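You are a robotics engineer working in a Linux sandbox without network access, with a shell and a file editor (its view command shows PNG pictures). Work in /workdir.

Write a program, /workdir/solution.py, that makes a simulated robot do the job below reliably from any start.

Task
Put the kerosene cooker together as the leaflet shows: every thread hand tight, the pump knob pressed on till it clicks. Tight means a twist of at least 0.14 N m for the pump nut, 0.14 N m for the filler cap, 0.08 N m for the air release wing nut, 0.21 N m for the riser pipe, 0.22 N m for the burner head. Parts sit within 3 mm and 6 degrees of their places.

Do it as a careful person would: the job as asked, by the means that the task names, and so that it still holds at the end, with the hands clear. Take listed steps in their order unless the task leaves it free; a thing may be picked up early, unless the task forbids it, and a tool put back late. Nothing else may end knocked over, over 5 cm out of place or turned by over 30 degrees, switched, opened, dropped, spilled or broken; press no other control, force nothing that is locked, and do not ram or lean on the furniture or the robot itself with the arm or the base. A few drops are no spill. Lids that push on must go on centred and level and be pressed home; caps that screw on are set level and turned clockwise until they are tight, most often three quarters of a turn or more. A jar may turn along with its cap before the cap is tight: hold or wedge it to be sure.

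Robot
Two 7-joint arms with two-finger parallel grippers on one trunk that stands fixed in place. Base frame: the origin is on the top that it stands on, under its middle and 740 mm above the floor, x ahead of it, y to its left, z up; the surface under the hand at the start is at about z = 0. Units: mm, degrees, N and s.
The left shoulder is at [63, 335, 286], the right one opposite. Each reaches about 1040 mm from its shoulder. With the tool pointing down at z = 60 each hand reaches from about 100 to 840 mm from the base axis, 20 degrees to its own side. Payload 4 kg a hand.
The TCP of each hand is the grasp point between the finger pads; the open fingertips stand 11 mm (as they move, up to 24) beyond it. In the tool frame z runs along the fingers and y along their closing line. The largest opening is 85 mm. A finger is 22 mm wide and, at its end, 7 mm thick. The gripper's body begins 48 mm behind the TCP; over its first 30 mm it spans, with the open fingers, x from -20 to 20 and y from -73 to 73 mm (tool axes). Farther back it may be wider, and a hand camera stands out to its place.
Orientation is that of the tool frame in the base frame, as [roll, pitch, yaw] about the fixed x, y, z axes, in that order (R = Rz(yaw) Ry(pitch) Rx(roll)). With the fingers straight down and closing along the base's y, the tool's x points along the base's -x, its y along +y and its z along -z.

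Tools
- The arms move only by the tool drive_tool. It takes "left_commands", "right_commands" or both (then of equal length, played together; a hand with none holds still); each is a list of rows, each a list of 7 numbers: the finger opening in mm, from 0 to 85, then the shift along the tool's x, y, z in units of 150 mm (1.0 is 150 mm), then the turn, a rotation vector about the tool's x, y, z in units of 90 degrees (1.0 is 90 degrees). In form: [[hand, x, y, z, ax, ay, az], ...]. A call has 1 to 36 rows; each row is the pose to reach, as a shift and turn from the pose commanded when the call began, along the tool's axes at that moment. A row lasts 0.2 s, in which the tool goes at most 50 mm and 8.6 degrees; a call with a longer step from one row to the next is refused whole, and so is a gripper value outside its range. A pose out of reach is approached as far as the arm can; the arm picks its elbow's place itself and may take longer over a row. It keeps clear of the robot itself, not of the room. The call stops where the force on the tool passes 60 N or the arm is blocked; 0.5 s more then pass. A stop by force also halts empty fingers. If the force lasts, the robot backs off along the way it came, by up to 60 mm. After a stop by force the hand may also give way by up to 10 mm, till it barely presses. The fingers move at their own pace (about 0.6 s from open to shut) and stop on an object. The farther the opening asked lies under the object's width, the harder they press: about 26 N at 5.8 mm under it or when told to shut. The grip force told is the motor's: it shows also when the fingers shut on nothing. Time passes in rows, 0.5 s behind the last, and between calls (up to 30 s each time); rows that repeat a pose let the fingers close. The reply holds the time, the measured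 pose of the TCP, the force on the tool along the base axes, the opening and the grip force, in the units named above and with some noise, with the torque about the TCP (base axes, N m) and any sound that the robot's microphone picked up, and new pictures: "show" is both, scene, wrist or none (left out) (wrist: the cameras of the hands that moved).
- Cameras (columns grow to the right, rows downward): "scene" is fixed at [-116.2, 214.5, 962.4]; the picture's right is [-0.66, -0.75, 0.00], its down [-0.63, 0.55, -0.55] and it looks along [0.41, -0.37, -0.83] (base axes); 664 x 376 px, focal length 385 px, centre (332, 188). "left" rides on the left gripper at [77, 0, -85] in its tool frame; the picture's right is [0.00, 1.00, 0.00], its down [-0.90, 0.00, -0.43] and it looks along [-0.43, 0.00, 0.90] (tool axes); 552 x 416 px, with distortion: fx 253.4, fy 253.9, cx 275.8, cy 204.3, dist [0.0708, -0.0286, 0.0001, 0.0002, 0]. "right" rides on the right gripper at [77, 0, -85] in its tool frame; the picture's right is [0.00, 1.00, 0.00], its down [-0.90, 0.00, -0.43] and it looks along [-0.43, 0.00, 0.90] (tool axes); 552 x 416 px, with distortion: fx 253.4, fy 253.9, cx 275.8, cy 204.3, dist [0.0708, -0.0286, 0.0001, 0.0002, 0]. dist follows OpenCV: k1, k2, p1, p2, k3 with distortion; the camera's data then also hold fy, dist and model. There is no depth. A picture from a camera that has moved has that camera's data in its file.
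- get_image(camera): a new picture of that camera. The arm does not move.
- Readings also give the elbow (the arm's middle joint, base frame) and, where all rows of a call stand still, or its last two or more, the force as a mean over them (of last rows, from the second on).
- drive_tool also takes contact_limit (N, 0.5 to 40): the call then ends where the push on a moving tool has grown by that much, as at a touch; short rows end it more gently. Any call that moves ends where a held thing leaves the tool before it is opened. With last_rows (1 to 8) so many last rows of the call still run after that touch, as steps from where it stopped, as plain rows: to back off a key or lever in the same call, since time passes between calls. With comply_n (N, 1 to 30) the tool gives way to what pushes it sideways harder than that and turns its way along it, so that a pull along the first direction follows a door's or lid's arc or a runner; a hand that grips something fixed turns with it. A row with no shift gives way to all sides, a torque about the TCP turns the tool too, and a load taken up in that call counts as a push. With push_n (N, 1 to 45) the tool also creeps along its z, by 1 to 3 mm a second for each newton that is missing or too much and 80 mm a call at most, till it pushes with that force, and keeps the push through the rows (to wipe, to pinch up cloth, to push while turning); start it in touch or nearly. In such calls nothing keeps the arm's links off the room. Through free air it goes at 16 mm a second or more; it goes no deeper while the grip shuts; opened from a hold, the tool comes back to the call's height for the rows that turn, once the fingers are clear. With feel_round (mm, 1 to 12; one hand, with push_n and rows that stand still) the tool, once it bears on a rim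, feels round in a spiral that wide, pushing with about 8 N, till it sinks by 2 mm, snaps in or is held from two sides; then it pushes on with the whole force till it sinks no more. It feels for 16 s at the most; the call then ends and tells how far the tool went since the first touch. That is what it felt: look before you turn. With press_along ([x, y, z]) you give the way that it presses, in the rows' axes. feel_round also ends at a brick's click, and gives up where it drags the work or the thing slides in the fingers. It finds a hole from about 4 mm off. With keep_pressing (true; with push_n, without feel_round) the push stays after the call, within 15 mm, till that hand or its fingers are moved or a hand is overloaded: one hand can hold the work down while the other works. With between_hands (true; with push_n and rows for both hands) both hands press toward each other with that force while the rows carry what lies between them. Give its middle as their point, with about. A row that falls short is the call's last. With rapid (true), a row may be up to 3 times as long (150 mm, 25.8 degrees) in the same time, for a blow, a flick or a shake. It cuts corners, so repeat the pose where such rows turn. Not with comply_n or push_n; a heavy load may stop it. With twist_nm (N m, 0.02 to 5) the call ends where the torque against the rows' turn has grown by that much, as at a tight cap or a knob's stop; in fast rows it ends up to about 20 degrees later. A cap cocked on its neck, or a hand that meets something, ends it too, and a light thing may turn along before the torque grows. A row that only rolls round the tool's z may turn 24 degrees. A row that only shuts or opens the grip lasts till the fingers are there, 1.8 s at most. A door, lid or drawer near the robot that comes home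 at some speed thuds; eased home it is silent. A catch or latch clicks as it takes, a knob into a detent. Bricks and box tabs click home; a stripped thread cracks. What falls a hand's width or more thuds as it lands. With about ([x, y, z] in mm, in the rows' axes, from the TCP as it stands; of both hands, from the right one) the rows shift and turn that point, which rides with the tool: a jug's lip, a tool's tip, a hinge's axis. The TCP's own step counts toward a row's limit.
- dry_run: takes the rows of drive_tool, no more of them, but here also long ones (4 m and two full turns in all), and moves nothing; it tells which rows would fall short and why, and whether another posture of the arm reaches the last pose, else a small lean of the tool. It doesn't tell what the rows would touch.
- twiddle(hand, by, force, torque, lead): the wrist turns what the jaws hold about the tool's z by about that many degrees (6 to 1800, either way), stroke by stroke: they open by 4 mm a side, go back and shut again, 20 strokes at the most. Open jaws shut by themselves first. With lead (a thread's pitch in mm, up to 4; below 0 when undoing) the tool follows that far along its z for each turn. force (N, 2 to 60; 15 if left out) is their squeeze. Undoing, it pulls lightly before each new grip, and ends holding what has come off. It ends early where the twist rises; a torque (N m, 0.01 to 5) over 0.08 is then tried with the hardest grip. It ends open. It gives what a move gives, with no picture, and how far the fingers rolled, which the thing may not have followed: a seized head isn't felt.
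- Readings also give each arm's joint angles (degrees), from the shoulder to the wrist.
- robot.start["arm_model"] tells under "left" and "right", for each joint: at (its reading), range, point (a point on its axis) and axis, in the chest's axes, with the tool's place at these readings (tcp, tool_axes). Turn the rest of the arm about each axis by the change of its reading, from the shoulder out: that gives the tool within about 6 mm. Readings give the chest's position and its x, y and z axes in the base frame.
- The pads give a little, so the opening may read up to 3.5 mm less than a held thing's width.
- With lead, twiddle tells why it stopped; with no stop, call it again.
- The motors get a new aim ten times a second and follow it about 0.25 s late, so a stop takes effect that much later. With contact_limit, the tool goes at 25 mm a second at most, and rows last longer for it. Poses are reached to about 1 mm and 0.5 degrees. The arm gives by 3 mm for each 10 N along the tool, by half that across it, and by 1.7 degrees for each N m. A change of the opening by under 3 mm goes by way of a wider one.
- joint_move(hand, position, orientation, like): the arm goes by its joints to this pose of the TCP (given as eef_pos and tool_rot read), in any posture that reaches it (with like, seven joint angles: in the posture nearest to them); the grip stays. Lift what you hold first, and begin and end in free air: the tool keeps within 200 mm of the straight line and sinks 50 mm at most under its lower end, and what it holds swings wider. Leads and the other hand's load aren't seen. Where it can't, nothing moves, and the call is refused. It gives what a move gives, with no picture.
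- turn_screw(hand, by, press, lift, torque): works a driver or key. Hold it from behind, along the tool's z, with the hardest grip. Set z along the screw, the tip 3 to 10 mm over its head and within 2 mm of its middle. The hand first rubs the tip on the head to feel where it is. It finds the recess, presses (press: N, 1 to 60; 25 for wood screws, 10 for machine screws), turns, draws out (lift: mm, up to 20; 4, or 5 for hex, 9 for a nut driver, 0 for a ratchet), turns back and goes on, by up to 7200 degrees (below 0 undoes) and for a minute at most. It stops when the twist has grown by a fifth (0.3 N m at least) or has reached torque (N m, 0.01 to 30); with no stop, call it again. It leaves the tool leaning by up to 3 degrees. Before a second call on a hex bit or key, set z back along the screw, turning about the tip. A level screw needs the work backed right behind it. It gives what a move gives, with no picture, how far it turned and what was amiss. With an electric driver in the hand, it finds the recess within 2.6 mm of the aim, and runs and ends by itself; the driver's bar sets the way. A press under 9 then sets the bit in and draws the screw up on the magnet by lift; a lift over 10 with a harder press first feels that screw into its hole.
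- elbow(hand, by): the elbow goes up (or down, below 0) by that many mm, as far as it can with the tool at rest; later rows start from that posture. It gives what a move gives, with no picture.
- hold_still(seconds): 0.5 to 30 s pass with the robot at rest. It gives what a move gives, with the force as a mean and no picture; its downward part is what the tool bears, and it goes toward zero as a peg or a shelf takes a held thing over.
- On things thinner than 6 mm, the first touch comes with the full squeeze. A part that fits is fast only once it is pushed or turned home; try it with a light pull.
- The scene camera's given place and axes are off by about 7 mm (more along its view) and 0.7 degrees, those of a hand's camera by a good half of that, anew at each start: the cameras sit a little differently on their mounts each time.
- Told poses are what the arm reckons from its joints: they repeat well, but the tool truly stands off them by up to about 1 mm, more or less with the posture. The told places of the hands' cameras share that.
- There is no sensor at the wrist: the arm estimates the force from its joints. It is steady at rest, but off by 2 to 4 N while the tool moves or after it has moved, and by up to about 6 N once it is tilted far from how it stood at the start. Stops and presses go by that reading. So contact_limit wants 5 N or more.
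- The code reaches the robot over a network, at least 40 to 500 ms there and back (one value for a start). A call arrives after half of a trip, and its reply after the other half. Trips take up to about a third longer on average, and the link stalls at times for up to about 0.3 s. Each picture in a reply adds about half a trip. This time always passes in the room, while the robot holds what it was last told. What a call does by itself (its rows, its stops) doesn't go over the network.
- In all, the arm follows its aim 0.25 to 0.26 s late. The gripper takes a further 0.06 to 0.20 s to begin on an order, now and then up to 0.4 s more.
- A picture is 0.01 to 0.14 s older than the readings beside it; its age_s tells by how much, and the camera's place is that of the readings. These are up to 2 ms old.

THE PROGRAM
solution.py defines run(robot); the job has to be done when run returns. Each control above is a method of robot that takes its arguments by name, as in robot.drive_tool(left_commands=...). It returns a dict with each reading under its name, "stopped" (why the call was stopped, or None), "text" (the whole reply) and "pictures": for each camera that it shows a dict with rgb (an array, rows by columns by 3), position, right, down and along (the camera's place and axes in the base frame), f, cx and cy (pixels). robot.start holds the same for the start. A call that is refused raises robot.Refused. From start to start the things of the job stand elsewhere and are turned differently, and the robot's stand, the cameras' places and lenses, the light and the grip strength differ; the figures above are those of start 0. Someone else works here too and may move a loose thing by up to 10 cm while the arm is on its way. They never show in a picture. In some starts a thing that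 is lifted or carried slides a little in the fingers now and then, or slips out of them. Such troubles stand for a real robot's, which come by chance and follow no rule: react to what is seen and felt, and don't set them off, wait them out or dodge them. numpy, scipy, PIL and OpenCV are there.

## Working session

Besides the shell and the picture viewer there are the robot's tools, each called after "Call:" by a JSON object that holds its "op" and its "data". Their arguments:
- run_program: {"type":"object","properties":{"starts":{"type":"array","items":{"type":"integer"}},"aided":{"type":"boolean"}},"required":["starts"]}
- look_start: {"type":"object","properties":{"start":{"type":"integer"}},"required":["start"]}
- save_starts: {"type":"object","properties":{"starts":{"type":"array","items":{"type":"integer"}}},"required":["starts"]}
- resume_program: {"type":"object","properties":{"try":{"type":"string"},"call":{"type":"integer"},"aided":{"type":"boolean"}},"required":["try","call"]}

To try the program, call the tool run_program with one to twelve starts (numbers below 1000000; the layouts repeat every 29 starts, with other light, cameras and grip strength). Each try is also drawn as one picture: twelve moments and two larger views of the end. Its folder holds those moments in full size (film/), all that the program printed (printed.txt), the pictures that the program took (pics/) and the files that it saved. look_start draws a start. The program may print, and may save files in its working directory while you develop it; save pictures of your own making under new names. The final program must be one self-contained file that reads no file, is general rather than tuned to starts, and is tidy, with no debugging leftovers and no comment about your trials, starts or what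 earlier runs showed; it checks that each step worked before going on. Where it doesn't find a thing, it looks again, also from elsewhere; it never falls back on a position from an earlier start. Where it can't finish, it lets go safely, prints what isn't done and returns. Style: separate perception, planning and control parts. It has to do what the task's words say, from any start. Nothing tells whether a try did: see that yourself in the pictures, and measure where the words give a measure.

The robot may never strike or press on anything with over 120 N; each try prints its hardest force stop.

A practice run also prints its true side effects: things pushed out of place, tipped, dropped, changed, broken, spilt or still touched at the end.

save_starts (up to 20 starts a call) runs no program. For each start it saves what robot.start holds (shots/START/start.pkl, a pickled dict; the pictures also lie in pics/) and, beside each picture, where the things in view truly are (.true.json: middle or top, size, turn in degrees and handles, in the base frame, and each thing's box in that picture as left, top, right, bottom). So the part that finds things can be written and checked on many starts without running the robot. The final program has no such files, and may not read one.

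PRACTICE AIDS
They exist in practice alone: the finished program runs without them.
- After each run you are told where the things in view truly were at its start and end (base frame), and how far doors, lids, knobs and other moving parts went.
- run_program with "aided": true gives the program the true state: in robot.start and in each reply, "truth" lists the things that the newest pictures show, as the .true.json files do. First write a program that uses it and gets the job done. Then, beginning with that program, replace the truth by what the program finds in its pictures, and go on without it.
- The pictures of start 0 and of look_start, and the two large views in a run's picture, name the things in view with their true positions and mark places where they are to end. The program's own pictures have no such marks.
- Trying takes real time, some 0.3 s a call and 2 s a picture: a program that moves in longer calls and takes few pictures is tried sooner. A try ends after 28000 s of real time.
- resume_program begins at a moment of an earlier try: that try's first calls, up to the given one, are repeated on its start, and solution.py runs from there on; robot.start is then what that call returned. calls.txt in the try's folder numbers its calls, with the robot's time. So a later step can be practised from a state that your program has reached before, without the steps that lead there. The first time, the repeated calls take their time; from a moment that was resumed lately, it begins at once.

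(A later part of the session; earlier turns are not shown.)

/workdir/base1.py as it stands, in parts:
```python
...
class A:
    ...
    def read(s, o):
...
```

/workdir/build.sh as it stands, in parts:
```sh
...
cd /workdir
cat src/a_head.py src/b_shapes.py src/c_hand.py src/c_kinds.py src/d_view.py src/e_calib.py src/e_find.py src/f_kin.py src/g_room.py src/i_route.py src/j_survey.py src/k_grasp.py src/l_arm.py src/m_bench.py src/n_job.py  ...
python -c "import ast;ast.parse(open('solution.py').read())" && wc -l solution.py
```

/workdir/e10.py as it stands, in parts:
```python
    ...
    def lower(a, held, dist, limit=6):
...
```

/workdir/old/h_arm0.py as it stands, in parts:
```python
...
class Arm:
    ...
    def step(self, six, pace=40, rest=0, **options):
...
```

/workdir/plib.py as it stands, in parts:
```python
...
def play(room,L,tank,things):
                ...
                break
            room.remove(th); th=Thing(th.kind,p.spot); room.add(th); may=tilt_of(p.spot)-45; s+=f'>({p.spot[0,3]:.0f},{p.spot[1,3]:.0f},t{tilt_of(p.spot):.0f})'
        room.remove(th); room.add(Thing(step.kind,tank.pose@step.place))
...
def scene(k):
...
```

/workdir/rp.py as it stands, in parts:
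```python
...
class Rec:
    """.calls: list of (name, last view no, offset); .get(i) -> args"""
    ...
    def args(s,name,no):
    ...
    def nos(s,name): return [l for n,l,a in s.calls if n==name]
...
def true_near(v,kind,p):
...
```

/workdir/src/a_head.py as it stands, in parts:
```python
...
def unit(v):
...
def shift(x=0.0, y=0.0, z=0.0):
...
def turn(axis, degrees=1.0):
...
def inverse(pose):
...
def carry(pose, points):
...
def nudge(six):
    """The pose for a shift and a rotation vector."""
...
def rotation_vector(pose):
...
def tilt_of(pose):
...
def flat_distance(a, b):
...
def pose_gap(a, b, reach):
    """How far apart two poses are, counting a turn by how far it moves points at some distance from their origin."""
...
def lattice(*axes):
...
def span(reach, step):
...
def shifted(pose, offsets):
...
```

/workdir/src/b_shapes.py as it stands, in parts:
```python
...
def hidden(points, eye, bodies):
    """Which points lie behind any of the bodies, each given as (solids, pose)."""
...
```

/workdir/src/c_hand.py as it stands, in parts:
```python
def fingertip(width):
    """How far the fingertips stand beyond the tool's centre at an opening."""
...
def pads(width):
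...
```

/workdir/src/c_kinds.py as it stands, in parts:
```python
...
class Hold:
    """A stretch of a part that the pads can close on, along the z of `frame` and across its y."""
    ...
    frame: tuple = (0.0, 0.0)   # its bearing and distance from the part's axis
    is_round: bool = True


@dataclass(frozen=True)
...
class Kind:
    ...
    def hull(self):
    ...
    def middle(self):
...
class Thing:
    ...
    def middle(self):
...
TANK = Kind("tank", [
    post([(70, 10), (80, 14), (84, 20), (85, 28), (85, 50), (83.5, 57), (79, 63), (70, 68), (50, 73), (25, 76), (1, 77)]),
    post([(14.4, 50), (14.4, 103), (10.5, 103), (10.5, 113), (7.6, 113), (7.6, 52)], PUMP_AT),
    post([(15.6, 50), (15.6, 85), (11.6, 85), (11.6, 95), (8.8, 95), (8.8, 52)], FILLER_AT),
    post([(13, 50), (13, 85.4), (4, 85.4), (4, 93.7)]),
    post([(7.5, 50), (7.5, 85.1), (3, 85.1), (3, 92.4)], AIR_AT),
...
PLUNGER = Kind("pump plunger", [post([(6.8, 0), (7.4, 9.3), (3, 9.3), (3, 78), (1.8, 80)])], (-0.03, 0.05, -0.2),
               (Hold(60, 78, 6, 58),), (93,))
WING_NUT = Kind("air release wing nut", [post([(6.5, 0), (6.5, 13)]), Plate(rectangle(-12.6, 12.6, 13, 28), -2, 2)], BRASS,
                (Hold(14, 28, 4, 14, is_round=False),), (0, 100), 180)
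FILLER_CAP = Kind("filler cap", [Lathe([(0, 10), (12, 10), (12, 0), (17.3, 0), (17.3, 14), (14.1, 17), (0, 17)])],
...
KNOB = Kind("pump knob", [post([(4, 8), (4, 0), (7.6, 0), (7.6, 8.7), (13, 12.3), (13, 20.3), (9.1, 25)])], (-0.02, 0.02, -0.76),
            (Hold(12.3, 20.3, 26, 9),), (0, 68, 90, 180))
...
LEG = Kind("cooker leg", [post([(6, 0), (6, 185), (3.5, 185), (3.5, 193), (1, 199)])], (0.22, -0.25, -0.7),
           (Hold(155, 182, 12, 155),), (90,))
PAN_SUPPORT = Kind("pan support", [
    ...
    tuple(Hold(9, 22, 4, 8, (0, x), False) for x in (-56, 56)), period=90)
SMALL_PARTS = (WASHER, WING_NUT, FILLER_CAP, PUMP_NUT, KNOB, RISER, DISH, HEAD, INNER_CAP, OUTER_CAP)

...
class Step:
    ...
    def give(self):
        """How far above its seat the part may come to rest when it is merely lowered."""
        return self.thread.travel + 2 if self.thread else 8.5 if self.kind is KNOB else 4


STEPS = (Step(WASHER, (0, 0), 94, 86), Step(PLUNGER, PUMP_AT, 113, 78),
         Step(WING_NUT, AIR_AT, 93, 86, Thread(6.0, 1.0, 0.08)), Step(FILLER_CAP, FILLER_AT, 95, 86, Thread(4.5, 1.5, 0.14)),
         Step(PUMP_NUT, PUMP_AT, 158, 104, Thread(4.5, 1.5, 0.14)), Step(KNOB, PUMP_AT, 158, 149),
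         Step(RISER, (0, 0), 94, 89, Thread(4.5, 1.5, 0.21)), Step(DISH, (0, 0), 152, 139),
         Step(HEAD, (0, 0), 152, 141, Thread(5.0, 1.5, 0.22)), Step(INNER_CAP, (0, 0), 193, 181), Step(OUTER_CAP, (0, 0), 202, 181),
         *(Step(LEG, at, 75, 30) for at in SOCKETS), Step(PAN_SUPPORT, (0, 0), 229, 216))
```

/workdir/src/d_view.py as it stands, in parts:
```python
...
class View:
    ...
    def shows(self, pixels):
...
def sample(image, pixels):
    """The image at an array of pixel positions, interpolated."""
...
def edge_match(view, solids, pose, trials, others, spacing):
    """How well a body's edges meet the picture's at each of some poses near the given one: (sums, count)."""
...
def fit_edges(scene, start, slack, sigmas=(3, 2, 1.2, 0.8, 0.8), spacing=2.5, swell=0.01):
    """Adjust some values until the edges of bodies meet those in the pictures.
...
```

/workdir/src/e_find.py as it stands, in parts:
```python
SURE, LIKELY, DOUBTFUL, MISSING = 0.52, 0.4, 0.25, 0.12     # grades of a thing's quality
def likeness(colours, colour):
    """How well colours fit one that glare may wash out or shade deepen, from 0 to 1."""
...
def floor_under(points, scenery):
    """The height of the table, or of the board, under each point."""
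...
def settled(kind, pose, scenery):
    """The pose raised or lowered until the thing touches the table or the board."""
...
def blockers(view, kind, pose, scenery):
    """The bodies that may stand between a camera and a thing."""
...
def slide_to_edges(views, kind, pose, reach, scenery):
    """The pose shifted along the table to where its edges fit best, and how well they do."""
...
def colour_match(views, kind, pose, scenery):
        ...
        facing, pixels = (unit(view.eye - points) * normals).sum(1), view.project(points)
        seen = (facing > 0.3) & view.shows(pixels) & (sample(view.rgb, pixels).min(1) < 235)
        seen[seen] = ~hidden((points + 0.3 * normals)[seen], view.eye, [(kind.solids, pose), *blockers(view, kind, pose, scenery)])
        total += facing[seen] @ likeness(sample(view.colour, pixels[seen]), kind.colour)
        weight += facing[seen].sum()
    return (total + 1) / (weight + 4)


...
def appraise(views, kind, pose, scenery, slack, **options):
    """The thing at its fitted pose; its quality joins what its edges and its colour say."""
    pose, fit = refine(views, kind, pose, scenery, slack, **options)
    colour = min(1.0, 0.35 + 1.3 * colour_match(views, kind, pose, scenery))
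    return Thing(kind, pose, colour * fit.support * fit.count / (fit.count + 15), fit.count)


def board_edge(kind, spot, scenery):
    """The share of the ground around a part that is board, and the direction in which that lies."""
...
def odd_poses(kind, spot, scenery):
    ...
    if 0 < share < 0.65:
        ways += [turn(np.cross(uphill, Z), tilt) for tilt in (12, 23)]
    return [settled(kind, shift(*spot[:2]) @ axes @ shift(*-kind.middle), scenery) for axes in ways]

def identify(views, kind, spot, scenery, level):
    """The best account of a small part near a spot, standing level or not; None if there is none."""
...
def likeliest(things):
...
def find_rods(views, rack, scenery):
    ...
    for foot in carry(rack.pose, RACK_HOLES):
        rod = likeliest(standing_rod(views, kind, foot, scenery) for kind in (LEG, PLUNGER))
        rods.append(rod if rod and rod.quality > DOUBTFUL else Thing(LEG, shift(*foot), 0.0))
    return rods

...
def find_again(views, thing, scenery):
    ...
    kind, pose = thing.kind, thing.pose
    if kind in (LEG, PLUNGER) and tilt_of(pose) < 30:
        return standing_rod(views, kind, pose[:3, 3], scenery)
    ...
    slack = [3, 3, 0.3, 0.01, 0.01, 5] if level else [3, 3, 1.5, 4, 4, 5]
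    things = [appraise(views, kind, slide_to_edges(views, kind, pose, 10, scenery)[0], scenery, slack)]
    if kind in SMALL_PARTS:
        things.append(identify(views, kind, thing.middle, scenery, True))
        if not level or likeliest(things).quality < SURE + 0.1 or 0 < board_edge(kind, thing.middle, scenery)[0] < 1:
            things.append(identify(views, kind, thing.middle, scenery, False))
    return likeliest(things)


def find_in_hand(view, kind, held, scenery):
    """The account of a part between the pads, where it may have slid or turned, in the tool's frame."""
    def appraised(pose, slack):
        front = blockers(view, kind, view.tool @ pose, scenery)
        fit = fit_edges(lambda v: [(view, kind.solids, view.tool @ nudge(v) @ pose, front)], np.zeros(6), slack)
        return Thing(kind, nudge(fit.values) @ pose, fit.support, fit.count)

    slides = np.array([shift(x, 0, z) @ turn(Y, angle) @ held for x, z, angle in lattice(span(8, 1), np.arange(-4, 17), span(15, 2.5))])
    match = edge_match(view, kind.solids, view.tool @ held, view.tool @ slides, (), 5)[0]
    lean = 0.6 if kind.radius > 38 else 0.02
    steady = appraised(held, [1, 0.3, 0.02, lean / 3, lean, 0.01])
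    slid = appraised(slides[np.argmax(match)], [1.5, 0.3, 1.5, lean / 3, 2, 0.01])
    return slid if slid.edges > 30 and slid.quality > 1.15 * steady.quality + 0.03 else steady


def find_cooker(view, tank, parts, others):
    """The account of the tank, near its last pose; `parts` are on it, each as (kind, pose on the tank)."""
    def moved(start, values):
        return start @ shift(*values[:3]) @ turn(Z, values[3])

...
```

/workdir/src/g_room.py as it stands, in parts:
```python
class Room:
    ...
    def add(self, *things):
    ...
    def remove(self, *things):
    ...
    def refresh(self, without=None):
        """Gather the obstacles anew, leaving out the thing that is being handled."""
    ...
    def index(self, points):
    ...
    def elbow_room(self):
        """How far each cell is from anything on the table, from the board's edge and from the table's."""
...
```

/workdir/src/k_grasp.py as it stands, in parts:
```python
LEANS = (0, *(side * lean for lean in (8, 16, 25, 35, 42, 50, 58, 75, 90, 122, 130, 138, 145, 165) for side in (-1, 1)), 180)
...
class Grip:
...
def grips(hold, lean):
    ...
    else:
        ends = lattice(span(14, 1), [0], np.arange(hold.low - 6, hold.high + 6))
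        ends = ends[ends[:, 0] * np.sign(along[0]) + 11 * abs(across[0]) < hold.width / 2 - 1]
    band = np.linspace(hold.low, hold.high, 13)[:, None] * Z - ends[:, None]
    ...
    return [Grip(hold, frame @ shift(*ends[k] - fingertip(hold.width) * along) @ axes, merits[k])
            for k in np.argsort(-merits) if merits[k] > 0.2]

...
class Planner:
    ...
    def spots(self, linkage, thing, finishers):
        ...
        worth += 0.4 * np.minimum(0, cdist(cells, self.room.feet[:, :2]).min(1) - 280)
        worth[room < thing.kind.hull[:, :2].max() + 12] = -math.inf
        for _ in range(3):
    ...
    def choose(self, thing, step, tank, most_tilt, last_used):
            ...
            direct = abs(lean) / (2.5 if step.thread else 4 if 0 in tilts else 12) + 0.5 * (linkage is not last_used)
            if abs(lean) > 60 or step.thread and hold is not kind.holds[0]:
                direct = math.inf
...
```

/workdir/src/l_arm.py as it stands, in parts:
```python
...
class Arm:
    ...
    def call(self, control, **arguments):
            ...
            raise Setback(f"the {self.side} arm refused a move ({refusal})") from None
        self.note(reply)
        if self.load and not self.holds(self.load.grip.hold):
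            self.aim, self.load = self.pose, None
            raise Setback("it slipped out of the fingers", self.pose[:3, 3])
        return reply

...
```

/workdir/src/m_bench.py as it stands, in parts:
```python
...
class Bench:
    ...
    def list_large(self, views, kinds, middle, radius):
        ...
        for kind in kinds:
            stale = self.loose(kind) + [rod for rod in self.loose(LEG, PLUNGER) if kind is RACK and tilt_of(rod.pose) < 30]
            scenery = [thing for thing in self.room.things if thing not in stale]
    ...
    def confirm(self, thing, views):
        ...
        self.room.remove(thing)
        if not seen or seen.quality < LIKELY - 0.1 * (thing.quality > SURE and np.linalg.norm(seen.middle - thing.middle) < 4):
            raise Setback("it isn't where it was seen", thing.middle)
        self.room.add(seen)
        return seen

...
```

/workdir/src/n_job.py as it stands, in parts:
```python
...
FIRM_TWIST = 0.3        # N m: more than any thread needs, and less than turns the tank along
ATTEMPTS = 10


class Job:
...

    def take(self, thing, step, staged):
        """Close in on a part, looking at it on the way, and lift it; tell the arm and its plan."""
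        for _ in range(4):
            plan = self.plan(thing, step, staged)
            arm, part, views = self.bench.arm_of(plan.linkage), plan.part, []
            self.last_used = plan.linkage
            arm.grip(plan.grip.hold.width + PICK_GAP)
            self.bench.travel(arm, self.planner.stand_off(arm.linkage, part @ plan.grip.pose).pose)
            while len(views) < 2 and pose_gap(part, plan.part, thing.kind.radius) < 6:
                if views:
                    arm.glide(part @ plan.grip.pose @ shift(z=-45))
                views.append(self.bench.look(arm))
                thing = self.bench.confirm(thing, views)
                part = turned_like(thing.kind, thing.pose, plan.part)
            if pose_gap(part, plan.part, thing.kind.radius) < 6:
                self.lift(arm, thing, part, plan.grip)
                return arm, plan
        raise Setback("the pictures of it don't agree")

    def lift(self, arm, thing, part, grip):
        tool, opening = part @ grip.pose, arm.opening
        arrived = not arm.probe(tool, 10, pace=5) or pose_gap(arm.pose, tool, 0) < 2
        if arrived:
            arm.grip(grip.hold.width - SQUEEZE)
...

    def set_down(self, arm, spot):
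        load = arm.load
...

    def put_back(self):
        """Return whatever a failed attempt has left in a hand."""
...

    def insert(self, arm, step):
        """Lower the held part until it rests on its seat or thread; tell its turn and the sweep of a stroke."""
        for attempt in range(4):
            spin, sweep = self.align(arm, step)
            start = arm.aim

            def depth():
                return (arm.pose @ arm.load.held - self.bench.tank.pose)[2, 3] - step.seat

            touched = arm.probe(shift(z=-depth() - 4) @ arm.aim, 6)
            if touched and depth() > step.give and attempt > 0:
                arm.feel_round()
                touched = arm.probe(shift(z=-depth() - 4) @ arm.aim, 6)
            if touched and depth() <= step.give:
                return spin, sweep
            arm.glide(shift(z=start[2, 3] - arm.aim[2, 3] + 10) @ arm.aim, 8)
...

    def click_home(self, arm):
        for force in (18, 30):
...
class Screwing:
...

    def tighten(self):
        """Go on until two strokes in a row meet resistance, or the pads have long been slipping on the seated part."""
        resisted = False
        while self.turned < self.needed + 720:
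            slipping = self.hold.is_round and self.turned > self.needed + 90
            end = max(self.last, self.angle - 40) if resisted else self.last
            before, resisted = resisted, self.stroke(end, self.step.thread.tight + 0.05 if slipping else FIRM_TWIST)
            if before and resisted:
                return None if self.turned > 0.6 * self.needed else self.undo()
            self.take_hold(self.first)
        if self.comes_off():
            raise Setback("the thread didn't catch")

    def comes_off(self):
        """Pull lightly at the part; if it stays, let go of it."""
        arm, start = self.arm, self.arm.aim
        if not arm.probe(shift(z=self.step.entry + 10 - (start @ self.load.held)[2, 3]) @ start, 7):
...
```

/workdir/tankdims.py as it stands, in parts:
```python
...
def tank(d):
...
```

```bash
cd /workdir; python - <<'EOF'
import re
def sub(path, old, new, count=1):
    s=open(path).read()
    assert old in s, (path, old)
    open(path,'w').write(s.replace(old,new,count))

# perception
s=open('src/e_find.py').read()
a=s.index('def find_in_hand'); b=s.index('def find_cooker')
s=s[:a]+'''def find_in_hand(view, kind, held, scenery):
    """The account of a part between the pads, in the tool's frame: as it was, slid downward, or turned."""
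    def appraised(trials, slack):
        pose = trials[np.argmax(edge_match(view, kind.solids, view.tool @ held, view.tool @ trials, (), 3)[0])]
        fit = fit_edges(lambda v: [(view, kind.solids, view.tool @ nudge(v) @ pose, front)], np.zeros(6), slack, (2, 1.2, 0.8, 0.8), swell=0.3)
        return Thing(kind, nudge(fit.values) @ pose, fit.support, fit.count)

    front, down = blockers(view, kind, view.tool @ held, scenery), unit(-view.tool[2, :3] * [1, 0, 1])
    lean, pitch = 0.15 if kind.radius > 38 else 0.01, min(2.5, 100 / kind.radius)
    pivots = lattice(span(6, 1), np.arange(-8, 17), span(8 * pitch, pitch))
    steady = appraised(held[None], [0.3, 0.3, 0.3, lean, lean, 0.01])
    slid = appraised(shifted(held, np.outer(np.arange(-3, 16, 0.5), down)), [0.2, 0.3, 0.8, lean, lean, 0.01])
    turned = appraised(np.array([shift(x, 0, z) @ turn(Y, angle) @ held for x, z, angle in pivots]), [1, 0.3, 1, lean, 1, 0.01])
    chance = 1 / math.sqrt(steady.edges + 1)
    handicaps = {steady: 0.02 if kind is LEG else 0, slid: 0 if kind is LEG else 0.5 * chance, turned: 0.2 if kind in RODS else 1.2 * chance}
    return max(handicaps, key=lambda thing: thing.quality - handicaps[thing])


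'''+s[b:]
open('src/e_find.py','w').write(s)
sub('src/e_find.py','''        seen = (facing > 0.3) & view.shows(pixels) & (sample(view.rgb, pixels).min(1) < 235)
        seen[seen] = ~hidden((points + 0.3 * normals)[seen], view.eye, [(kind.solids, pose), *blockers(view, kind, pose, scenery)])
        total += facing[seen] @ likeness(sample(view.colour, pixels[seen]), kind.colour)
''','''        rgb = sample(view.rgb, pixels)
        seen = (facing > 0.3) & view.shows(pixels) & (rgb.min(1) < 235)
        seen[seen] = ~hidden((points + 0.3 * normals)[seen], view.eye, [(kind.solids, pose), *blockers(view, kind, pose, scenery)])
        glaring = rgb[seen].max(1) > 245
        total += facing[seen] @ np.maximum(likeness(sample(view.colour, pixels[seen]), kind.colour), 0.35 * glaring)
''')
sub('src/e_find.py','''    things = [appraise(views, kind, slide_to_edges(views, kind, pose, 10, scenery)[0], scenery, slack)]
    if kind in SMALL_PARTS:
        things.append(identify(views, kind, thing.middle, scenery, True))
        if not level or likeliest(things).quality < SURE + 0.1 or 0 < board_edge(kind, thing.middle, scenery)[0] < 1:
            things.append(identify(views, kind, thing.middle, scenery, False))
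    return likeliest(things)
''','''    same, rival = appraise(views, kind, slide_to_edges(views, kind, pose, 10, scenery)[0], scenery, slack), None
    if kind in SMALL_PARTS:
        rival = identify(views, kind, thing.middle, scenery, True)
        if not level or likeliest([same, rival]).quality < SURE + 0.1 or 0 < board_edge(kind, thing.middle, scenery)[0] < 1:
            rival = likeliest([rival, identify(views, kind, thing.middle, scenery, False)])
    return rival if rival and rival.evidence > same.evidence * (1.12 if thing.quality > SURE else 1) else same
''')
sub('src/e_find.py','''    if kind in (LEG, PLUNGER) and tilt_of(pose) < 30:''','''    if kind in RODS and tilt_of(pose) < 30:''')
sub('src/e_find.py','''for kind in (LEG, PLUNGER))
        rods.append(rod if rod and rod.quality > DOUBTFUL else Thing(LEG, shift(*foot), 0.0))
''','''for kind in RODS)
        if rod and rod.quality > DOUBTFUL:
            rods.append(rod)
        elif not rod or rod.quality > MISSING or rod.edges < 60:
            rods.append(Thing(LEG, shift(*foot), 0.0))
''')
sub('src/e_find.py','for tilt in (12, 23)]','for tilt in (11, 18, 26)]')
sub('src/e_find.py','''    return Thing(kind, pose, colour * fit.support * fit.count / (fit.count + 15), fit.count)
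''','''    sunk = np.mean(floor_under(carry(pose, kind.hull), scenery) > carry(pose, kind.hull)[:, 2] + 5) if kind in SMALL_PARTS else 0
    return Thing(kind, pose, colour * fit.support * fit.count / (fit.count + 15) * (0.75 if sunk > 0.1 else 1), fit.count)
''')
sub('src/e_find.py','its quality joins what its edges and its colour say."""','its quality joins what its edges and its colour say, and whether it could lie there."""')
# kinds
sub('src/c_kinds.py','''(Hold(14, 28, 4, 14, is_round=False),), (0, 100), 180)''','''(Hold(14, 28, 4, 14, is_round=False), Hold(14, 28, 25.2, 14, (90, 0), False)), (0, 100), 180)''')
sub('src/c_kinds.py','''SMALL_PARTS = (''','''RODS = (LEG, PLUNGER)
SMALL_PARTS = (''')
sub('src/c_kinds.py','''else 8.5 if self.kind is KNOB else 4''','''else {KNOB: 8.5, LEG: 20}.get(self.kind, 4)''')
sub('src/m_bench.py','self.loose(LEG, PLUNGER)','self.loose(*RODS)')
sub('src/m_bench.py','''        if not seen or seen.quality < LIKELY - 0.1 * (thing.quality > SURE and np.linalg.norm(seen.middle - thing.middle) < 4):
            raise Setback("it isn't where it was seen", thing.middle)
        self.room.add(seen)
''','''        unmoved = seen and thing.quality > SURE and np.linalg.norm(seen.middle - thing.middle) < 4
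        if not seen or seen.quality < LIKELY - 0.1 * unmoved:
            raise Setback("it isn't where it was seen", thing.middle)
        seen.quality = max(seen.quality, thing.quality * unmoved)
        self.room.add(seen)
''')
# planner
sub('src/k_grasp.py','''            if abs(lean) > 60 or step.thread and hold is not kind.holds[0]:''','''            if abs(lean) > 60 or step.thread and hold is not kind.holds[0] or kind in SMALL_PARTS and 1 < tilt_of(thing.pose) < 45:''')
# arm
sub('src/l_arm.py','''        self.note(reply)
        if self.load and not self.holds(self.load.grip.hold):
            self.aim, self.load = self.pose, None
            raise Setback("it slipped out of the fingers", self.pose[:3, 3])
''','''        before = self.pose[:3, 3]
        self.note(reply)
        if self.load and not self.holds(self.load.grip.hold):
            self.aim, self.load, way = self.pose, None, self.pose[:3, 3] - before
            raise Setback("it slipped out of the fingers", self.pose[:3, 3] - min(200, np.linalg.norm(way)) * unit(way))
''')
# job
s=open('src/n_job.py').read()
a=s.index('    def take(self'); b=s.index('    def lift(self')
s=s[:a]+'''    def take(self, thing, step, staged):
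        """Close in on a part, looking at it on the way, and lift it; tell the arm and its plan."""
        views = []
        for allowed in (6, 6, 9, 12):
            plan = self.plan(thing, step, staged)
            arm, part, self.last_used = self.bench.arm_of(plan.linkage), plan.part, plan.linkage
            views = [view for view in views[-2:] if view.lens is arm.lens]
            arm.grip(plan.grip.hold.width + PICK_GAP)
            self.bench.travel(arm, self.planner.stand_off(arm.linkage, part @ plan.grip.pose).pose)
            for nearer in (False, True):
                if nearer:
                    arm.glide(part @ plan.grip.pose @ shift(z=-45))
                views.append(self.bench.look(arm))
                thing = self.bench.confirm(thing, views)
                part = turned_like(thing.kind, thing.pose, plan.part)
                if pose_gap(part, plan.part, thing.kind.radius) > allowed:
                    break
            else:
                self.lift(arm, thing, part, plan.grip)
                return arm, plan
        raise Setback("the pictures of it don't agree")

'''+s[b:]
a=s.index('    def set_down(self'); b=s.index('    def put_back')
s=s[:a]+'''    def lower(self, arm, height, give, offsets=(0,)):
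        """Lower the held part until it rests within `give` of a height, trying it at some offsets along the pads."""
        start, aside = arm.aim, unit(np.cross(arm.aim[:3, 1], Z))

        def excess():
            return (arm.pose @ arm.load.held)[2, 3] - height

        for offset in offsets:
            if offset:
                arm.glide(shift(z=start[2, 3] - arm.aim[2, 3]) @ arm.aim, 8)
                arm.glide(shift(*offset * aside) @ start)
            if arm.probe(shift(z=-excess() - 6) @ arm.aim, 6) and excess() <= give:
                return True
        return False

    def set_down(self, arm, spot):
        """Stand the held part on the table, or a rod in its hole."""
        load, in_hole = arm.load, arm.load.kind in RODS and tilt_of(spot) < 30
        self.bench.travel(arm, shift(z=45) @ spot @ inverse(load.held))
        self.check_hold(arm)
        arm.glide(shift(z=38 if in_hole else 8) @ spot @ inverse(load.held))
        self.lower(arm, spot[2, 3], 15, PECKS if in_hole else (0,))
        self.bench.room.add(Thing(load.kind, spot))
        self.back_off(arm, load.grip.hold.width + SEAT_GAP)

'''+s[b:]
a=s.index('    def insert(self'); b=s.index('    def click_home')
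s=s[:a]+'''    def insert(self, arm, step):
        """Lower the held part until it rests on its seat or thread; tell its turn and the sweep of a stroke."""
        for by_feel in (False, False, True, True):
            spin, sweep = self.align(arm, step)
            start = arm.aim
            if self.lower(arm, step.seat, step.give, (0,) if by_feel else PECKS):
                return spin, sweep
            if by_feel:
                arm.feel_round()
                if self.lower(arm, step.seat, step.give):
                    return spin, sweep
            arm.glide(shift(z=start[2, 3] - arm.aim[2, 3] + 10) @ arm.aim, 8)
        raise Setback("it doesn't go on")

'''+s[b:]
a=s.index('    def tighten(self'); b=s.index('    def comes_off')
s=s[:a]+'''    def tighten(self):
        """Go on until the part has twice met resistance at the end of its thread, or the pads have long been slipping on it."""
        at_end = in_a_row = 0
        while self.turned < self.needed + 720:
            slipping = self.hold.is_round and self.turned > self.needed + 90
            end = max(self.last, self.angle - 40) if in_a_row else self.last
            resisted = self.stroke(end, self.step.thread.tight + 0.05 if slipping else FIRM_TWIST)
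            at_end += resisted and self.turned > 0.85 * self.needed
            in_a_row = (in_a_row + 1) * resisted
            if 2 in (at_end, in_a_row):
                return None if self.turned > 0.6 * self.needed else self.undo()
            self.take_hold(self.first)
        if self.comes_off():
            raise Setback("the thread didn't catch")

'''+s[b:]
s=s.replace('''ATTEMPTS = 10
''','''PECKS = (0, 1.8, -1.8, 3.6, -3.6)   # where along the pads to try a part that lands on a rim
ATTEMPTS = 10
''')
open('src/n_job.py','w').write(s)
EOF
cat > h8.py <<'EOF'
exec(open('rp.py').read())
for run in sys.argv[1:]:
  R=Rec(run); print(run); cur=None
  for no in R.nos('find_in_hand'):
    view,kind,held,sc=R.args('find_in_hand',no)
    if abs(held[1,3])<1e-6: nominal=cur=held
    r=find_in_hand(view,kind,cur,sc); cur=r.pose if r.quality>DOUBTFUL else cur
    t=true_near(view,kind,carry(view.tool@held,kind.middle))
    m=carry(nominal,kind.middle); f=lambda v:'(%4.1f %4.1f)'%(v[0],v[2])
    e=carry(inverse(view.tool),t['centre'])-r.middle if t else np.zeros(3); rot=rotation_vector(r.pose@inverse(nominal))[1]
    if np.abs(e).max()>1.7 or abs(rot)>0.4: print(' ',no,kind.name[-8:],'true',f(carry(inverse(view.tool),t['centre'])-m) if t else '     -     ',t and t['tilt'],'q%.2f '%r.quality+f(r.middle-m)+' r%4.1f'%rot,'n%d'%r.edges)
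EOF
(python h8.py 018_start14 018_start9 018_start0 > tmp/h5a.txt 2>&1 &) ; python h8.py 018_start4 018_start18 018_start3 > tmp/h5b.txt 2>&1; sleep 5; cat tmp/h5a.txt tmp/h5b.txt
```

```text
018_start14
018_start9
018_start0
  33 ser pipe true ( 0.8 -1.7) 93 q0.69 ( 0.0  0.0) r 0.0 n234
  75 rner cap true ( 0.7 -0.3) 4 q0.78 (-0.2 -0.2) r 5.8 n111
  76 rner cap true ( 0.3  0.1) 4 q0.72 (-0.2 -0.2) r 5.8 n111
  77 rner cap true ( 0.3 -1.6) 0 q0.78 (-0.5 -1.4) r 1.8 n109
  78 rner cap true ( 0.8 -1.7) 2 q0.74 (-0.5 -1.4) r 1.8 n111
018_start4
  34 oker leg true ( 2.1  0.3) 0 q0.85 (-0.0  0.6) r 0.0 n134
  35 oker leg true ( 2.2  0.0) 1 q0.84 (-0.0  0.8) r 0.0 n134
  36 oker leg true ( 2.1 -0.4) 1 q0.84 (-0.1  0.9) r-0.0 n134
  38 oker leg true ( 0.5 -1.4) 0 q0.80 (-0.3  0.4) r-0.1 n135
  42 oker leg true (-0.2 -3.5) 0 q0.77 (-0.6 -0.8) r-0.1 n132
  49 oker leg true ( 2.0 -1.2) 89 q0.91 (-0.1 -1.3) r-0.0 n147
  64  support true ( 1.8 -0.1) 0 q0.63 ( 1.3 -0.5) r-0.5 n631
  65  support true ( 1.3  0.5) 0 q0.63 ( 1.4 -0.5) r-0.5 n631
018_start18
  43 oker leg true (-2.0 -3.0) 0 q0.80 (-0.3 -3.3) r-0.1 n135
  65  support true ( 0.8  1.8) 1 q0.63 ( 0.6  0.8) r-0.5 n1113
  66  support true (-0.1  2.1) 0 q0.66 ( 0.5  1.0) r-0.7 n1116
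018_start3
  68 oker leg true (-2.6 -4.8) 3 q0.67 (-0.2 -2.7) r-0.0 n134
```

```bash
cd /workdir; ls -d runs/016_start* | tr '\n' ' '; cat > p7.py <<'EOF'
exec(open('plib.py').read())
rng=np.random.default_rng(int(sys.argv[1]))
for k in map(int,sys.argv[2].split(',')):
    room,L,things=scene(k); tank=next(t for t in things if t.kind is TANK); pl=Planner(room,L)
    er=room.elbow_room(); 
    for idx,tilt in [(11,90),(1,93),(2,100),(3,90),(5,68),(0,0),(15,0)][:int(sys.argv[3])]:
        step=STEPS[idx]; kind=step.kind
        ok=np.flatnonzero((er>kind.radius+15)&(np.linalg.norm(room.cells-tank.middle[:2],axis=1)<400))
        if not len(ok): continue
        c=room.cells[rng.choice(ok)]
        th=Thing(kind,settled(kind,shift(*c)@turn(Z,rng.uniform(0,360))@turn(X,tilt)@shift(*-kind.middle),room.things)); room.add(th)
        s=f'{k} {kind.name[-7:]} {c}'; may=tilt+10; last=None; t0=time.time()
        for _ in range(4):
            p=pl.choose(th,step,tank.pose,may,last)
            if p is None: s+=' NONE'; break
            last=p.linkage; lean=tilt_of(p.grip.pose@turn(X,180))*np.sign(-p.grip.pose[0,2])
            s+=f" {'LR'[L.index(last)]}{p.cost:.1f}^{lean:.0f} pick{tilt_of(p.part@p.grip.pose@turn(X,180)):.0f} h{kind.holds.index(p.grip.hold)}"
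            if p.spot is None: break
            room.remove(th); th=Thing(th.kind,p.spot); room.add(th); may=tilt_of(p.spot)-45; s+=f'>({p.spot[0,3]:.0f},{p.spot[1,3]:.0f},t{tilt_of(p.spot):.0f})'
        room.remove(th); print(s,'%.0fs'%(time.time()-t0),flush=True)
EOF
(python p7.py 1 3,4,9 5 > tmp/p7a.txt 2>&1 &); python p7.py 2 14,24,18 5 > tmp/p7b.txt 2>&1; sleep 10; cat tmp/p7a.txt tmp/p7b.txt
```

```text
runs/016_start0 runs/016_start18 runs/016_start2 runs/016_start21 runs/016_start24 runs/016_start3 runs/016_start4 runs/016_start9 3 ker leg [310. 120.] R12.3^90 pick0 h0>(224,210,t90) NONE 3s
3 plunger [310. 110.] L13.1^-90 pick3 h0>(330,165,t93) NONE 2s
3 ing nut [ 410. -380.] NONE 2s
Traceback (most recent call last):
  File "/workdir/p7.py", line 4, in <module>
    room,L,things=scene(k); tank=next(t for t in things if t.kind is TANK); pl=Planner(room,L)
                  ~~~~~^^^
  File "<string>", line 25, in scene
  File "<string>", line 32, in load_cal
  File "<string>", line 5, in load
FileNotFoundError: [Errno 2] No such file or directory: 'runs/016_start14/shots.pkl'
```

```bash
cd /workdir; cat > p8.py <<'EOF'
exec(open('plib.py').read())
def allgrips(hold, lean):
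    axes = turn(Y, lean) @ turn(X, 180)
    across, along = axes[:3, 0], axes[:3, 2]
    ends = lattice(span(14, .5), [0], np.arange(hold.low-8, hold.high+8,.5))
    band = np.linspace(hold.low, hold.high, 13)[:, None] * Z - ends[:, None]
    sideways, depth = band @ across, -band @ along
    cover = np.clip((11 - np.abs(sideways)) / 5, 0, 1) * np.clip(depth / 2.5, 0, 1) * (depth < 36)
    merits = cover.mean(1) - 0.01 * np.abs(sideways.mean(1)) - 0.001 * depth.mean(1)
    frame = turn(Z, hold.frame[0]) @ shift(hold.frame[1])
    return [(Grip(hold, frame @ shift(*ends[k] - fingertip(hold.width) * along) @ axes, merits[k]),cover[k].mean(),ends[k]) for k in np.argsort(-cover.mean(1))]
for kind,hold,tilt in ((WING_NUT,WING_NUT.holds[1],100),(LEG,LEG.holds[0],90),(PLUNGER,PLUNGER.holds[0],93)):
    part=settled(kind,turn(X,tilt),[]); print(kind.name, carry(part,[(0,0,hold.low),(0,0,hold.high)]))
    for lean in (50,58,66,75,90):
      for sp in (0,180) if kind.period else (90,270):
        for g,c,e in allgrips(hold,lean):
            tips=carry(part@turn(Z,sp)@g.pose,np.concatenate([p.corners for p in pads(hold.width)]))
            if tips[:,2].min()>0.9:
                if c>0: print(lean,sp,'merit %.2f cover %.2f'%(g.merit,c),e)
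                break
EOF
python p8.py; python - <<'EOF'
import json,glob
for k in (1,8,12,2,16):
    seen=set()
    for f in sorted(glob.glob(f'/workdir/shots/{k}/pics/*.true.json')):
        J=json.load(open(f)); T=J if isinstance(J,list) else J['things']
        for t in T:
            if t.get('tilt',0)>3 and t['name'] not in seen: seen.add(t['name']); print(k,t['name'],t['tilt'],t['centre'])
EOF
grep -n -i -B2 -A12 "slipped" runs/018_start3/log.txt | cut -c1-200 | head -60
```

```text
air release wing nut [[  0.   -13.79   6.18]
 [  0.   -27.57   3.75]]
50 0 merit 0.17 cover 0.27 [ 2.5  0.  10.5]
58 0 merit 0.19 cover 0.29 [ 1.5  0.  11. ]
66 0 merit 0.24 cover 0.32 [ 0.5  0.  12. ]
75 0 merit 0.35 cover 0.44 [-1.  0. 12.]
90 0 merit 0.89 cover 0.92 [-2.5  0.  19. ]
cooker leg [[   0. -155.    6.]
 [   0. -182.    6.]]
50 90 merit 0.10 cover 0.18 [  2.   0. 160.]
58 90 merit 0.18 cover 0.19 [  1.   0. 171.]
66 90 merit 0.18 cover 0.26 [ -0.5   0.  159.5]
75 90 merit 0.37 cover 0.41 [ -2.   0. 164.]
90 90 merit 0.55 cover 0.58 [ -4.    0.  165.5]
pump plunger [[  0.   -59.92   4.7 ]
 [  0.   -77.89   3.75]]
50 90 merit -0.01 cover 0.12 [ 3.5  0.  56.5]
58 90 merit 0.01 cover 0.12 [ 2.5  0.  58.5]
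66 90 merit 0.07 cover 0.19 [ 1.  0. 57.]
75 90 merit 0.19 cover 0.29 [-0.5  0.  58.5]
90 90 merit 0.86 cover 0.86 [-2.5  0.  69. ]
1 pump nut 17 [201.0, -573.0, 12.0]
8 pump nut 18 [168.0, -418.0, 12.0]
12 priming dish 12 [497.0, -234.0, 11.0]
2 outer burner cap 12 [150.0, -428.0, 18.0]
2 riser pipe 94 [369.0, -717.0, 12.0]
16 inner burner cap 27 [160.0, -293.0, 16.0]
16 outer burner cap 12 [303.0, -522.0, 19.0]
50- 261.6 #66   went left [350.1 407.6 335. ] 1 tres 0.0 [ -6.  -1.   8. 103.   0.  78.  -0.]
51- 264.3 #67 STOPPED right stopped (right hand): the held thing left the tool; the commanded pose is now the measured one [ 470.  -427.8  165.5] [0.8, 3.7, 1.2]
52: 264.3 #67 SETBACK it slipped out of the fingers [ 470.  -427.8  165.5] call<swing<follow<travel<set_down
53- 264.3 #67 SEARCH air release wing nut [ 470.  -427.8  165.5]
54- 268.6 #68   went right [ 516.3 -443.7  315. ] 1 tres 0.0 [-12.  22.   3.  77.  -2.  81. -78.]
55- 275.3 #71   went right [ 341.7 -259.8  315. ] 1 tres 0.0 [  10.   -2.   -4.  107.    0.   75. -150.]
56- 276.1 #72   small 2.2s
57- 290.8 #73   went right [ 603.7 -465.5  315. ] 1 tres 0.0 [-15.  36.  -2.  54.   1.  90.  79.]
58- 304.2 #75   went right [ 440.3 -330.   315. ] 1 tres 0.0 [   3.   10.    4.   94.   -1.   76. -149.]
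59- 305.0 #76   small 4.3s
60- 321.8 #77   went right [ 429.  -421.9  315. ] 1 tres 0.0 [-15.  10.  -0.  94.   0.  76.  80.]
61- 327.1 #79   went right [ 429.  -421.9  315. ] 1 tres 0.0 [-15.  10.  -1.  93.   0.  76. 150.]
62- 336.3 #81   went right [ 429.  -421.9  315. ] 1 tres 0.0 [-11.  10.   4.  94.  -1.  76.   1.]
63- 345.5 #83   went right [ 516.3 -443.7  315. ] 1 tres 0.0 [-15.  22.  -1.  77.   1.  81. 150.]
64- 346.3 #84   small 2.6s 
```

```bash
cd /workdir; cat > ed.py <<'EOF'
def sub(path, old, new, count=1):
    path='/workdir/src/'+path+'.py'; s=open(path).read()
    assert old in s, (path, old)
    open(path,'w').write(s.replace(old,new,count))
def between(path, a, b, new):
    path='/workdir/src/'+path+'.py'; s=open(path).read()
    i=s.index(a); j=s.index(b,i) if b else len(s)
    open(path,'w').write(s[:i]+new+s[j:])
EOF
python - <<'EOF'
from ed import *
sub('c_kinds','Hold(14, 28, 25.2, 14, (90, 0), False)','Hold(14, 28, 25.2, 1.5, (90, 0), False)')
sub('k_grasp','if merits[k] > 0.2]','if merits[k] > (0.2 if hold.is_round else 0.12)]')
sub('k_grasp','''            if abs(lean) > 60 or step.thread''','''            if abs(lean) > (90 if kind in RODS else 60) or step.thread''')
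EOF
(python p7.py 1 3,4,9,2 7 > tmp/p7a.txt 2>&1 &); python p7.py 2 0,24,18,21 7 > tmp/p7b.txt 2>&1; sleep 15; cat tmp/p7a.txt tmp/p7b.txt
```

```text
3 ker leg [310. 120.] R9.2^75 pick15 h0 2s
3 plunger [310. 110.] L10.3^-90 pick3 h0 1s
3 ing nut [ 410. -380.] NONE 2s
3 ler cap [490.  10.] R11.0^-75 pick21 h0>(323,104,t90) R10.2^-58 pick32 h0>(340,190,t0) L3.1^0 pick0 h0 12s
3 mp knob [220. 170.] L7.5^-25 pick43 h0>(430,180,t0) L0.3^0 pick0 h0 3s
3  washer [410. 140.] L3.4^0 pick0 h0 1s
3 support [290. 160.] R1.1^0 pick0 h1 1s
4 ker leg [ 500. -340.] L8.8^42 pick50 h0 1s
4 plunger [ 560. -160.] L10.5^90 pick3 h0 1s
4 ing nut [280. 350.] NONE 2s
4 ler cap [ 130. -230.] L11.6^-75 pick21 h0>(540,342,t90) L9.9^-50 pick40 h0>(620,400,t0) L2.6^0 pick0 h0 9s
4 mp knob [ 380. -170.] R10.1^-58 pick17 h0>(530,-170,t0) R0.3^0 pick0 h0 5s
4  washer [ 580. -150.] L3.8^0 pick0 h0 1s
4 support [ 520. -310.] R1.1^0 pick0 h1 0s
9 ker leg [ 390. -400.] L10.4^75 pick15 h0 2s
9 plunger [ 290. -380.] NONE 1s
9 ing nut [500.  60.] R11.6^42 pick58 h1>(460,70,t0) R1.9^0 pick0 h0 3s
9 ler cap [ 670. -340.] R11.5^90 pick0 h0>(610,-448,t90) R11.9^-58 pick35 h0>(610,-440,t0) R2.6^0 pick0 h0 12s
9 mp knob [ 620. -440.] R8.3^-50 pick18 h0>(610,-440,t0) R0.3^0 pick0 h0 4s
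9  washer [270. -80.] R3.5^0 pick0 h0 2s
9 support [ 620. -460.] R1.1^0 pick0 h1 0s
2 ker leg [  50. -550.] NONE 1s
2 plunger [  70. -490.] NONE 0s
2 ing nut [280. -60.] NONE 3s
2 ler cap [ 450. -390.] R10.6^35 pick55 h0>(480,-120,t0) R2.6^0 pick0 h0 7s
2 mp knob [ 480. -350.] R5.0^8 pick60 h0 0s
2  washer [ 380. -490.] R4.8^0 pick0 h0 1s
0 plunger [ 530. -400.] R10.8^90 pick3 h0 1s
0 ing nut [ 250. -440.] NONE 2s
0 ler cap [ 350. -390.] L10.1^35 pick55 h0>(610,200,t0) L2.6^0 pick0 h0 7s
0 mp knob [  90. -450.] NONE 1s
0  washer [600. 130.] R4.3^0 pick0 h0 1s
24 plunger [160. 210.] R10.5^-90 pick3 h0 2s
24 ing nut [160. 220.] NONE 3s
24 ler cap [ 440. -120.] L11.0^-75 pick15 h0>(326,517,t90) L9.9^-50 pick40 h0>(540,540,t0) L2.6^0 pick0 h0 14s
24 mp knob [480. 280.] L7.6^42 pick26 h0>(540,540,t0) L0.3^0 pick0 h0 3s
24  washer [320. 510.] L3.5^0 pick0 h0 1s
18 ker leg [  50. -730.] R9.4^-75 pick15 h0 1s
18 plunger [ 470. -260.] NONE 0s
18 ing nut [ 270. -260.] R12.0^-58 pick42 h1>(510,-70,t0) R1.8^0 pick0 h0 3s
18 ler cap [ 280. -620.] R11.3^-75 pick21 h0>(62,-690,t90) R9.6^35 pick55 h0>(70,-690,t0) R7.0^8 pick8 h0 6s
18 mp knob [ 390. -760.] R7.9^-35 pick33 h0>(510,-630,t0) R0.7^0 pick0 h0 5s
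18  washer [ 340. -330.] R3.7^0 pick0 h0 1s
21 ker leg [450. 310.] R9.0^75 pick15 h0 2s
21 plunger [390. 300.] L11.5^90 pick3 h0 1s
21 ing nut [ 530. -160.] R57.2^-58 pick42 h1>(420,-150,t0) R1.7^0 pick0 h0 3s
21 ler cap [ 620. -150.] R11.5^90 pick0 h0>(584,-107,t90) R29.0^58 pick32 h0 11s
21 mp knob [830. 100.] R4.7^8 pick60 h0 0s
21  washer [290. 300.] R3.6^0 pick0 h0 1s
```

```bash
cd /workdir; python - <<'EOF'
from ed import *
sub('c_kinds','''    is_round: bool = True
''','''    is_round: bool = True
    least: float = 0.2          # the share of it that the pads have to cover
''')
sub('c_kinds','Hold(14, 28, 25.2, 1.5, (90, 0), False)','Hold(14, 28, 25.2, 1.5, (90, 0), False, 0.12)')
sub('c_kinds','Hold(155, 182, 12, 155)','Hold(155, 182, 12, 155, least=0.3)')
sub('k_grasp','if merits[k] > (0.2 if hold.is_round else 0.12)]','if merits[k] > hold.least]')
sub('k_grasp','''        ends = lattice(span(14, 1), [0], np.arange(hold.low - 6, hold.high + 6))
        ends = ends[ends[:, 0] * np.sign(along[0]) + 11 * abs(across[0]) < hold.width / 2 - 1]''','''        ends = lattice(span(14, 1), [0], np.arange(hold.low - 6, hold.high + 6))
        ends = ends[ends[:, 0] * np.sign(along[0]) + 11 * abs(across[0]) < hold.width / 2 + 0.5]''')
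sub('k_grasp','worth[room < thing.kind.hull[:, :2].max() + 12]','worth[room < thing.kind.radius + 8]')
EOF
cat > p9.py <<'EOF'
exec(open('plib.py').read())
rng=np.random.default_rng(0)
for k,idx,tilt,c in [(9,1,93,(290,-380)),(2,11,90,(50,-550)),(18,1,93,(470,-260)),(3,2,100,(410,-380)),(4,2,100,(280,350)),(0,5,68,(90,-450))]:
    room,L,things=scene(k); tank=next(t for t in things if t.kind is TANK); pl=Planner(room,L); step=STEPS[idx]; kind=step.kind
    print(k,kind.name,'tank',tank.middle,'near',sorted((round(flat_distance(t.middle,c)),t.kind.name[-6:]) for t in things)[:3], 'inland',room.inland[room.index(np.array(c))])
    s=''
    for spin in range(0,360,45):
        th=Thing(kind,settled(kind,shift(*c)@turn(Z,spin)@turn(X,tilt)@shift(*-kind.middle),room.things)); room.add(th); room.refresh(without=th)
        ps=[(l,'LR'[i],round(min(v[0] for v in p.values()),1)) for l in LEANS for h in kind.holds for i,a in enumerate(L) if abs(abs(l)-tilt)<62 for p in [pl.picks(a,th,h,l)] if p]
        p=pl.choose(th,step,tank.pose,tilt+10,None); room.remove(th)
        print('  ',spin,'plan',p and (round(p.cost,1),p.spot is None),len(ps),ps[:5])
EOF
python p9.py | sed 's/np.float64//g'
```

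```text
9 pump plunger tank [ 413.97 -119.05   56.5 ] near [(59, ' board'), (84, 'washer'), (161, 'er cap')] inland 350.0
   0 plan None 0 []
   45 plan ((10.9), True) 2 [(-90, 'R', (2.3)), (90, 'R', (2.8))]
   90 plan ((10.8), True) 1 [(-90, 'R', (2.1))]
   135 plan None 0 []
   180 plan ((13.1), False) 2 [(-90, 'L', (2.6)), (90, 'L', (2.1))]
   225 plan ((13.1), True) 2 [(-90, 'L', (2.6)), (90, 'L', (2.2))]
   270 plan None 0 []
   315 plan None 0 []
2 cooker leg tank [ 343.18 -280.13   56.5 ] near [(156, 'er cap'), (200, 'washer'), (216, 'mp nut')] inland 140.0
   0 plan ((9.4), True) 2 [(-75, 'R', (1.9)), (-90, 'R', (1.6))]
   45 plan ((9.4), True) 4 [(-75, 'R', (2.0)), (75, 'R', (2.5)), (-90, 'R', (1.7)), (90, 'R', (2.1))]
   90 plan None 0 []
   135 plan None 0 []
   180 plan None 0 []
   225 plan None 0 []
   270 plan ((31.8), True) 2 [(-75, 'R', (37.0)), (75, 'R', (24.9))]
   315 plan ((10.3), True) 4 [(-75, 'R', (14.3)), (75, 'R', (8.4)), (-90, 'R', (2.1)), (90, 'R', (2.1))]
18 pump plunger tank [ 275.79 -454.91   56.5 ] near [(114, 'upport'), (137, 'r pipe'), (275, 'tank')] inland 360.0
   0 plan ((9.8), True) 2 [(-90, 'R', (1.5)), (90, 'R', (1.6))]
   45 plan ((9.7), True) 2 [(-90, 'R', (1.2)), (90, 'R', (1.5))]
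   90 plan ((12.1), False) 1 [(-90, 'R', (1.3))]
   135 plan None 0 []
   180 plan None 0 []
   225 plan None 0 []
   270 plan None 0 []
   315 plan None 0 []
3 air release wing nut tank [ 150.86 -160.69   56.5 ] near [(90, ' board'), (105, 'r head'), (130, 'er cap')] inland 350.0
   0 plan None 21 [(58, 'R', (5.1)), (-75, 'R', (3.4)), (75, 'R', (3.8)), (-90, 'R', (2.2)), (90, 'R', (2.5))]
   45 plan ((12.6), False) 17 [(42, 'R', (6.6)), (-58, 'R', (4.4)), (58, 'R', (4.9)), (-75, 'R', (3.6)), (75, 'R', (4.1))]
   90 plan ((12.6), False) 3 [(-58, 'R', (4.4)), (-75, 'R', (3.2)), (-90, 'R', (1.8))]
   135 plan None 7 [(58, 'R', (7.5)), (-75, 'R', (3.5)), (75, 'R', (3.9)), (-90, 'R', (2.1)), (90, 'R', (2.4))]
   180 plan ((11.6), False) 17 [(42, 'L', (5.0)), (-58, 'L', (5.0)), (-58, 'R', (4.8)), (58, 'L', (5.0)), (58, 'R', (5.2))]
   225 plan ((12.2), False) 15 [(42, 'L', (5.6)), (-58, 'L', (4.3)), (58, 'L', (4.3)), (-75, 'L', (3.7)), (75, 'L', (3.3))]
   270 plan None 6 [(-90, 'R', (2.7)), (90, 'R', (2.3)), (122, 'R', (3.5)), (130, 'R', (3.7)), (138, 'R', (3.7))]
   315 plan None 9 [(75, 'R', (3.7)), (-90, 'R', (2.3)), (90, 'R', (2.3)), (-122, 'R', (3.7)), (122, 'R', (3.3))]
4 air release wing nut tank [403.48  19.19  56.5 ] near [(89, 'er leg'), (114, 'er leg'), (133, 'upport')] inland 357.0833331133369
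   0 plan None 3 [(130, 'L', (3.0)), (138, 'L', (3.6)), (145, 'L', (7.4))]
   45 plan ((11.2), False) 10 [(-58, 'L', (3.2)), (-58, 'R', (3.4)), (58, 'R', (3.6)), (-75, 'L', (2.2)), (-75, 'R', (2.5))]
   90 plan ((12.2), False) 2 [(-58, 'L', (4.2)), (-75, 'L', (2.6))]
   135 plan None 0 []
   180 plan ((14.8), False) 9 [(-58, 'L', (6.9)), (-75, 'L', (2.5)), (-122, 'R', (3.2)), (122, 'R', (3.6)), (-130, 'R', (3.2))]
   225 plan None 12 [(-122, 'R', (2.4)), (122, 'L', (2.2)), (122, 'R', (2.4)), (-130, 'R', (2.7)), (130, 'L', (2.4))]
   270 plan None 4 [(122, 'L', (2.3)), (130, 'L', (2.6)), (138, 'L', (3.0)), (145, 'L', (3.9))]
   315 plan None 5 [(90, 'R', (1.6)), (122, 'L', (3.7)), (130, 'L', (3.8)), (138, 'L', (5.0)), (145, 'L', (6.4))]
0 pump knob tank [ 321.66 -141.25   56.5 ] near [(67, 'r pipe'), (151, 'ng nut'), (172, 'washer')] inland 180.0
   0 plan ((7.1), False) 5 [(16, 'R', (11.2)), (-25, 'R', (5.9)), (-35, 'R', (1.1)), (-42, 'R', (0.7)), (42, 'R', (2.3))]
   45 plan ((6.9), False) 5 [(16, 'R', (3.2)), (-25, 'R', (1.7)), (-35, 'R', (0.8)), (-42, 'R', (2.2)), (42, 'R', (2.6))]
   90 plan ((7.5), False) 2 [(16, 'R', (3.9)), (-25, 'R', (1.5))]
   135 plan None 0 []
   180 plan None 0 []
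   225 plan None 0 []
   270 plan None 0 []
   315 plan ((8.6), False) 5 [(16, 'R', (12.7)), (-25, 'R', (12.1)), (-35, 'R', (5.4)), (-42, 'R', (2.0)), (42, 'R', (2.4))]
```

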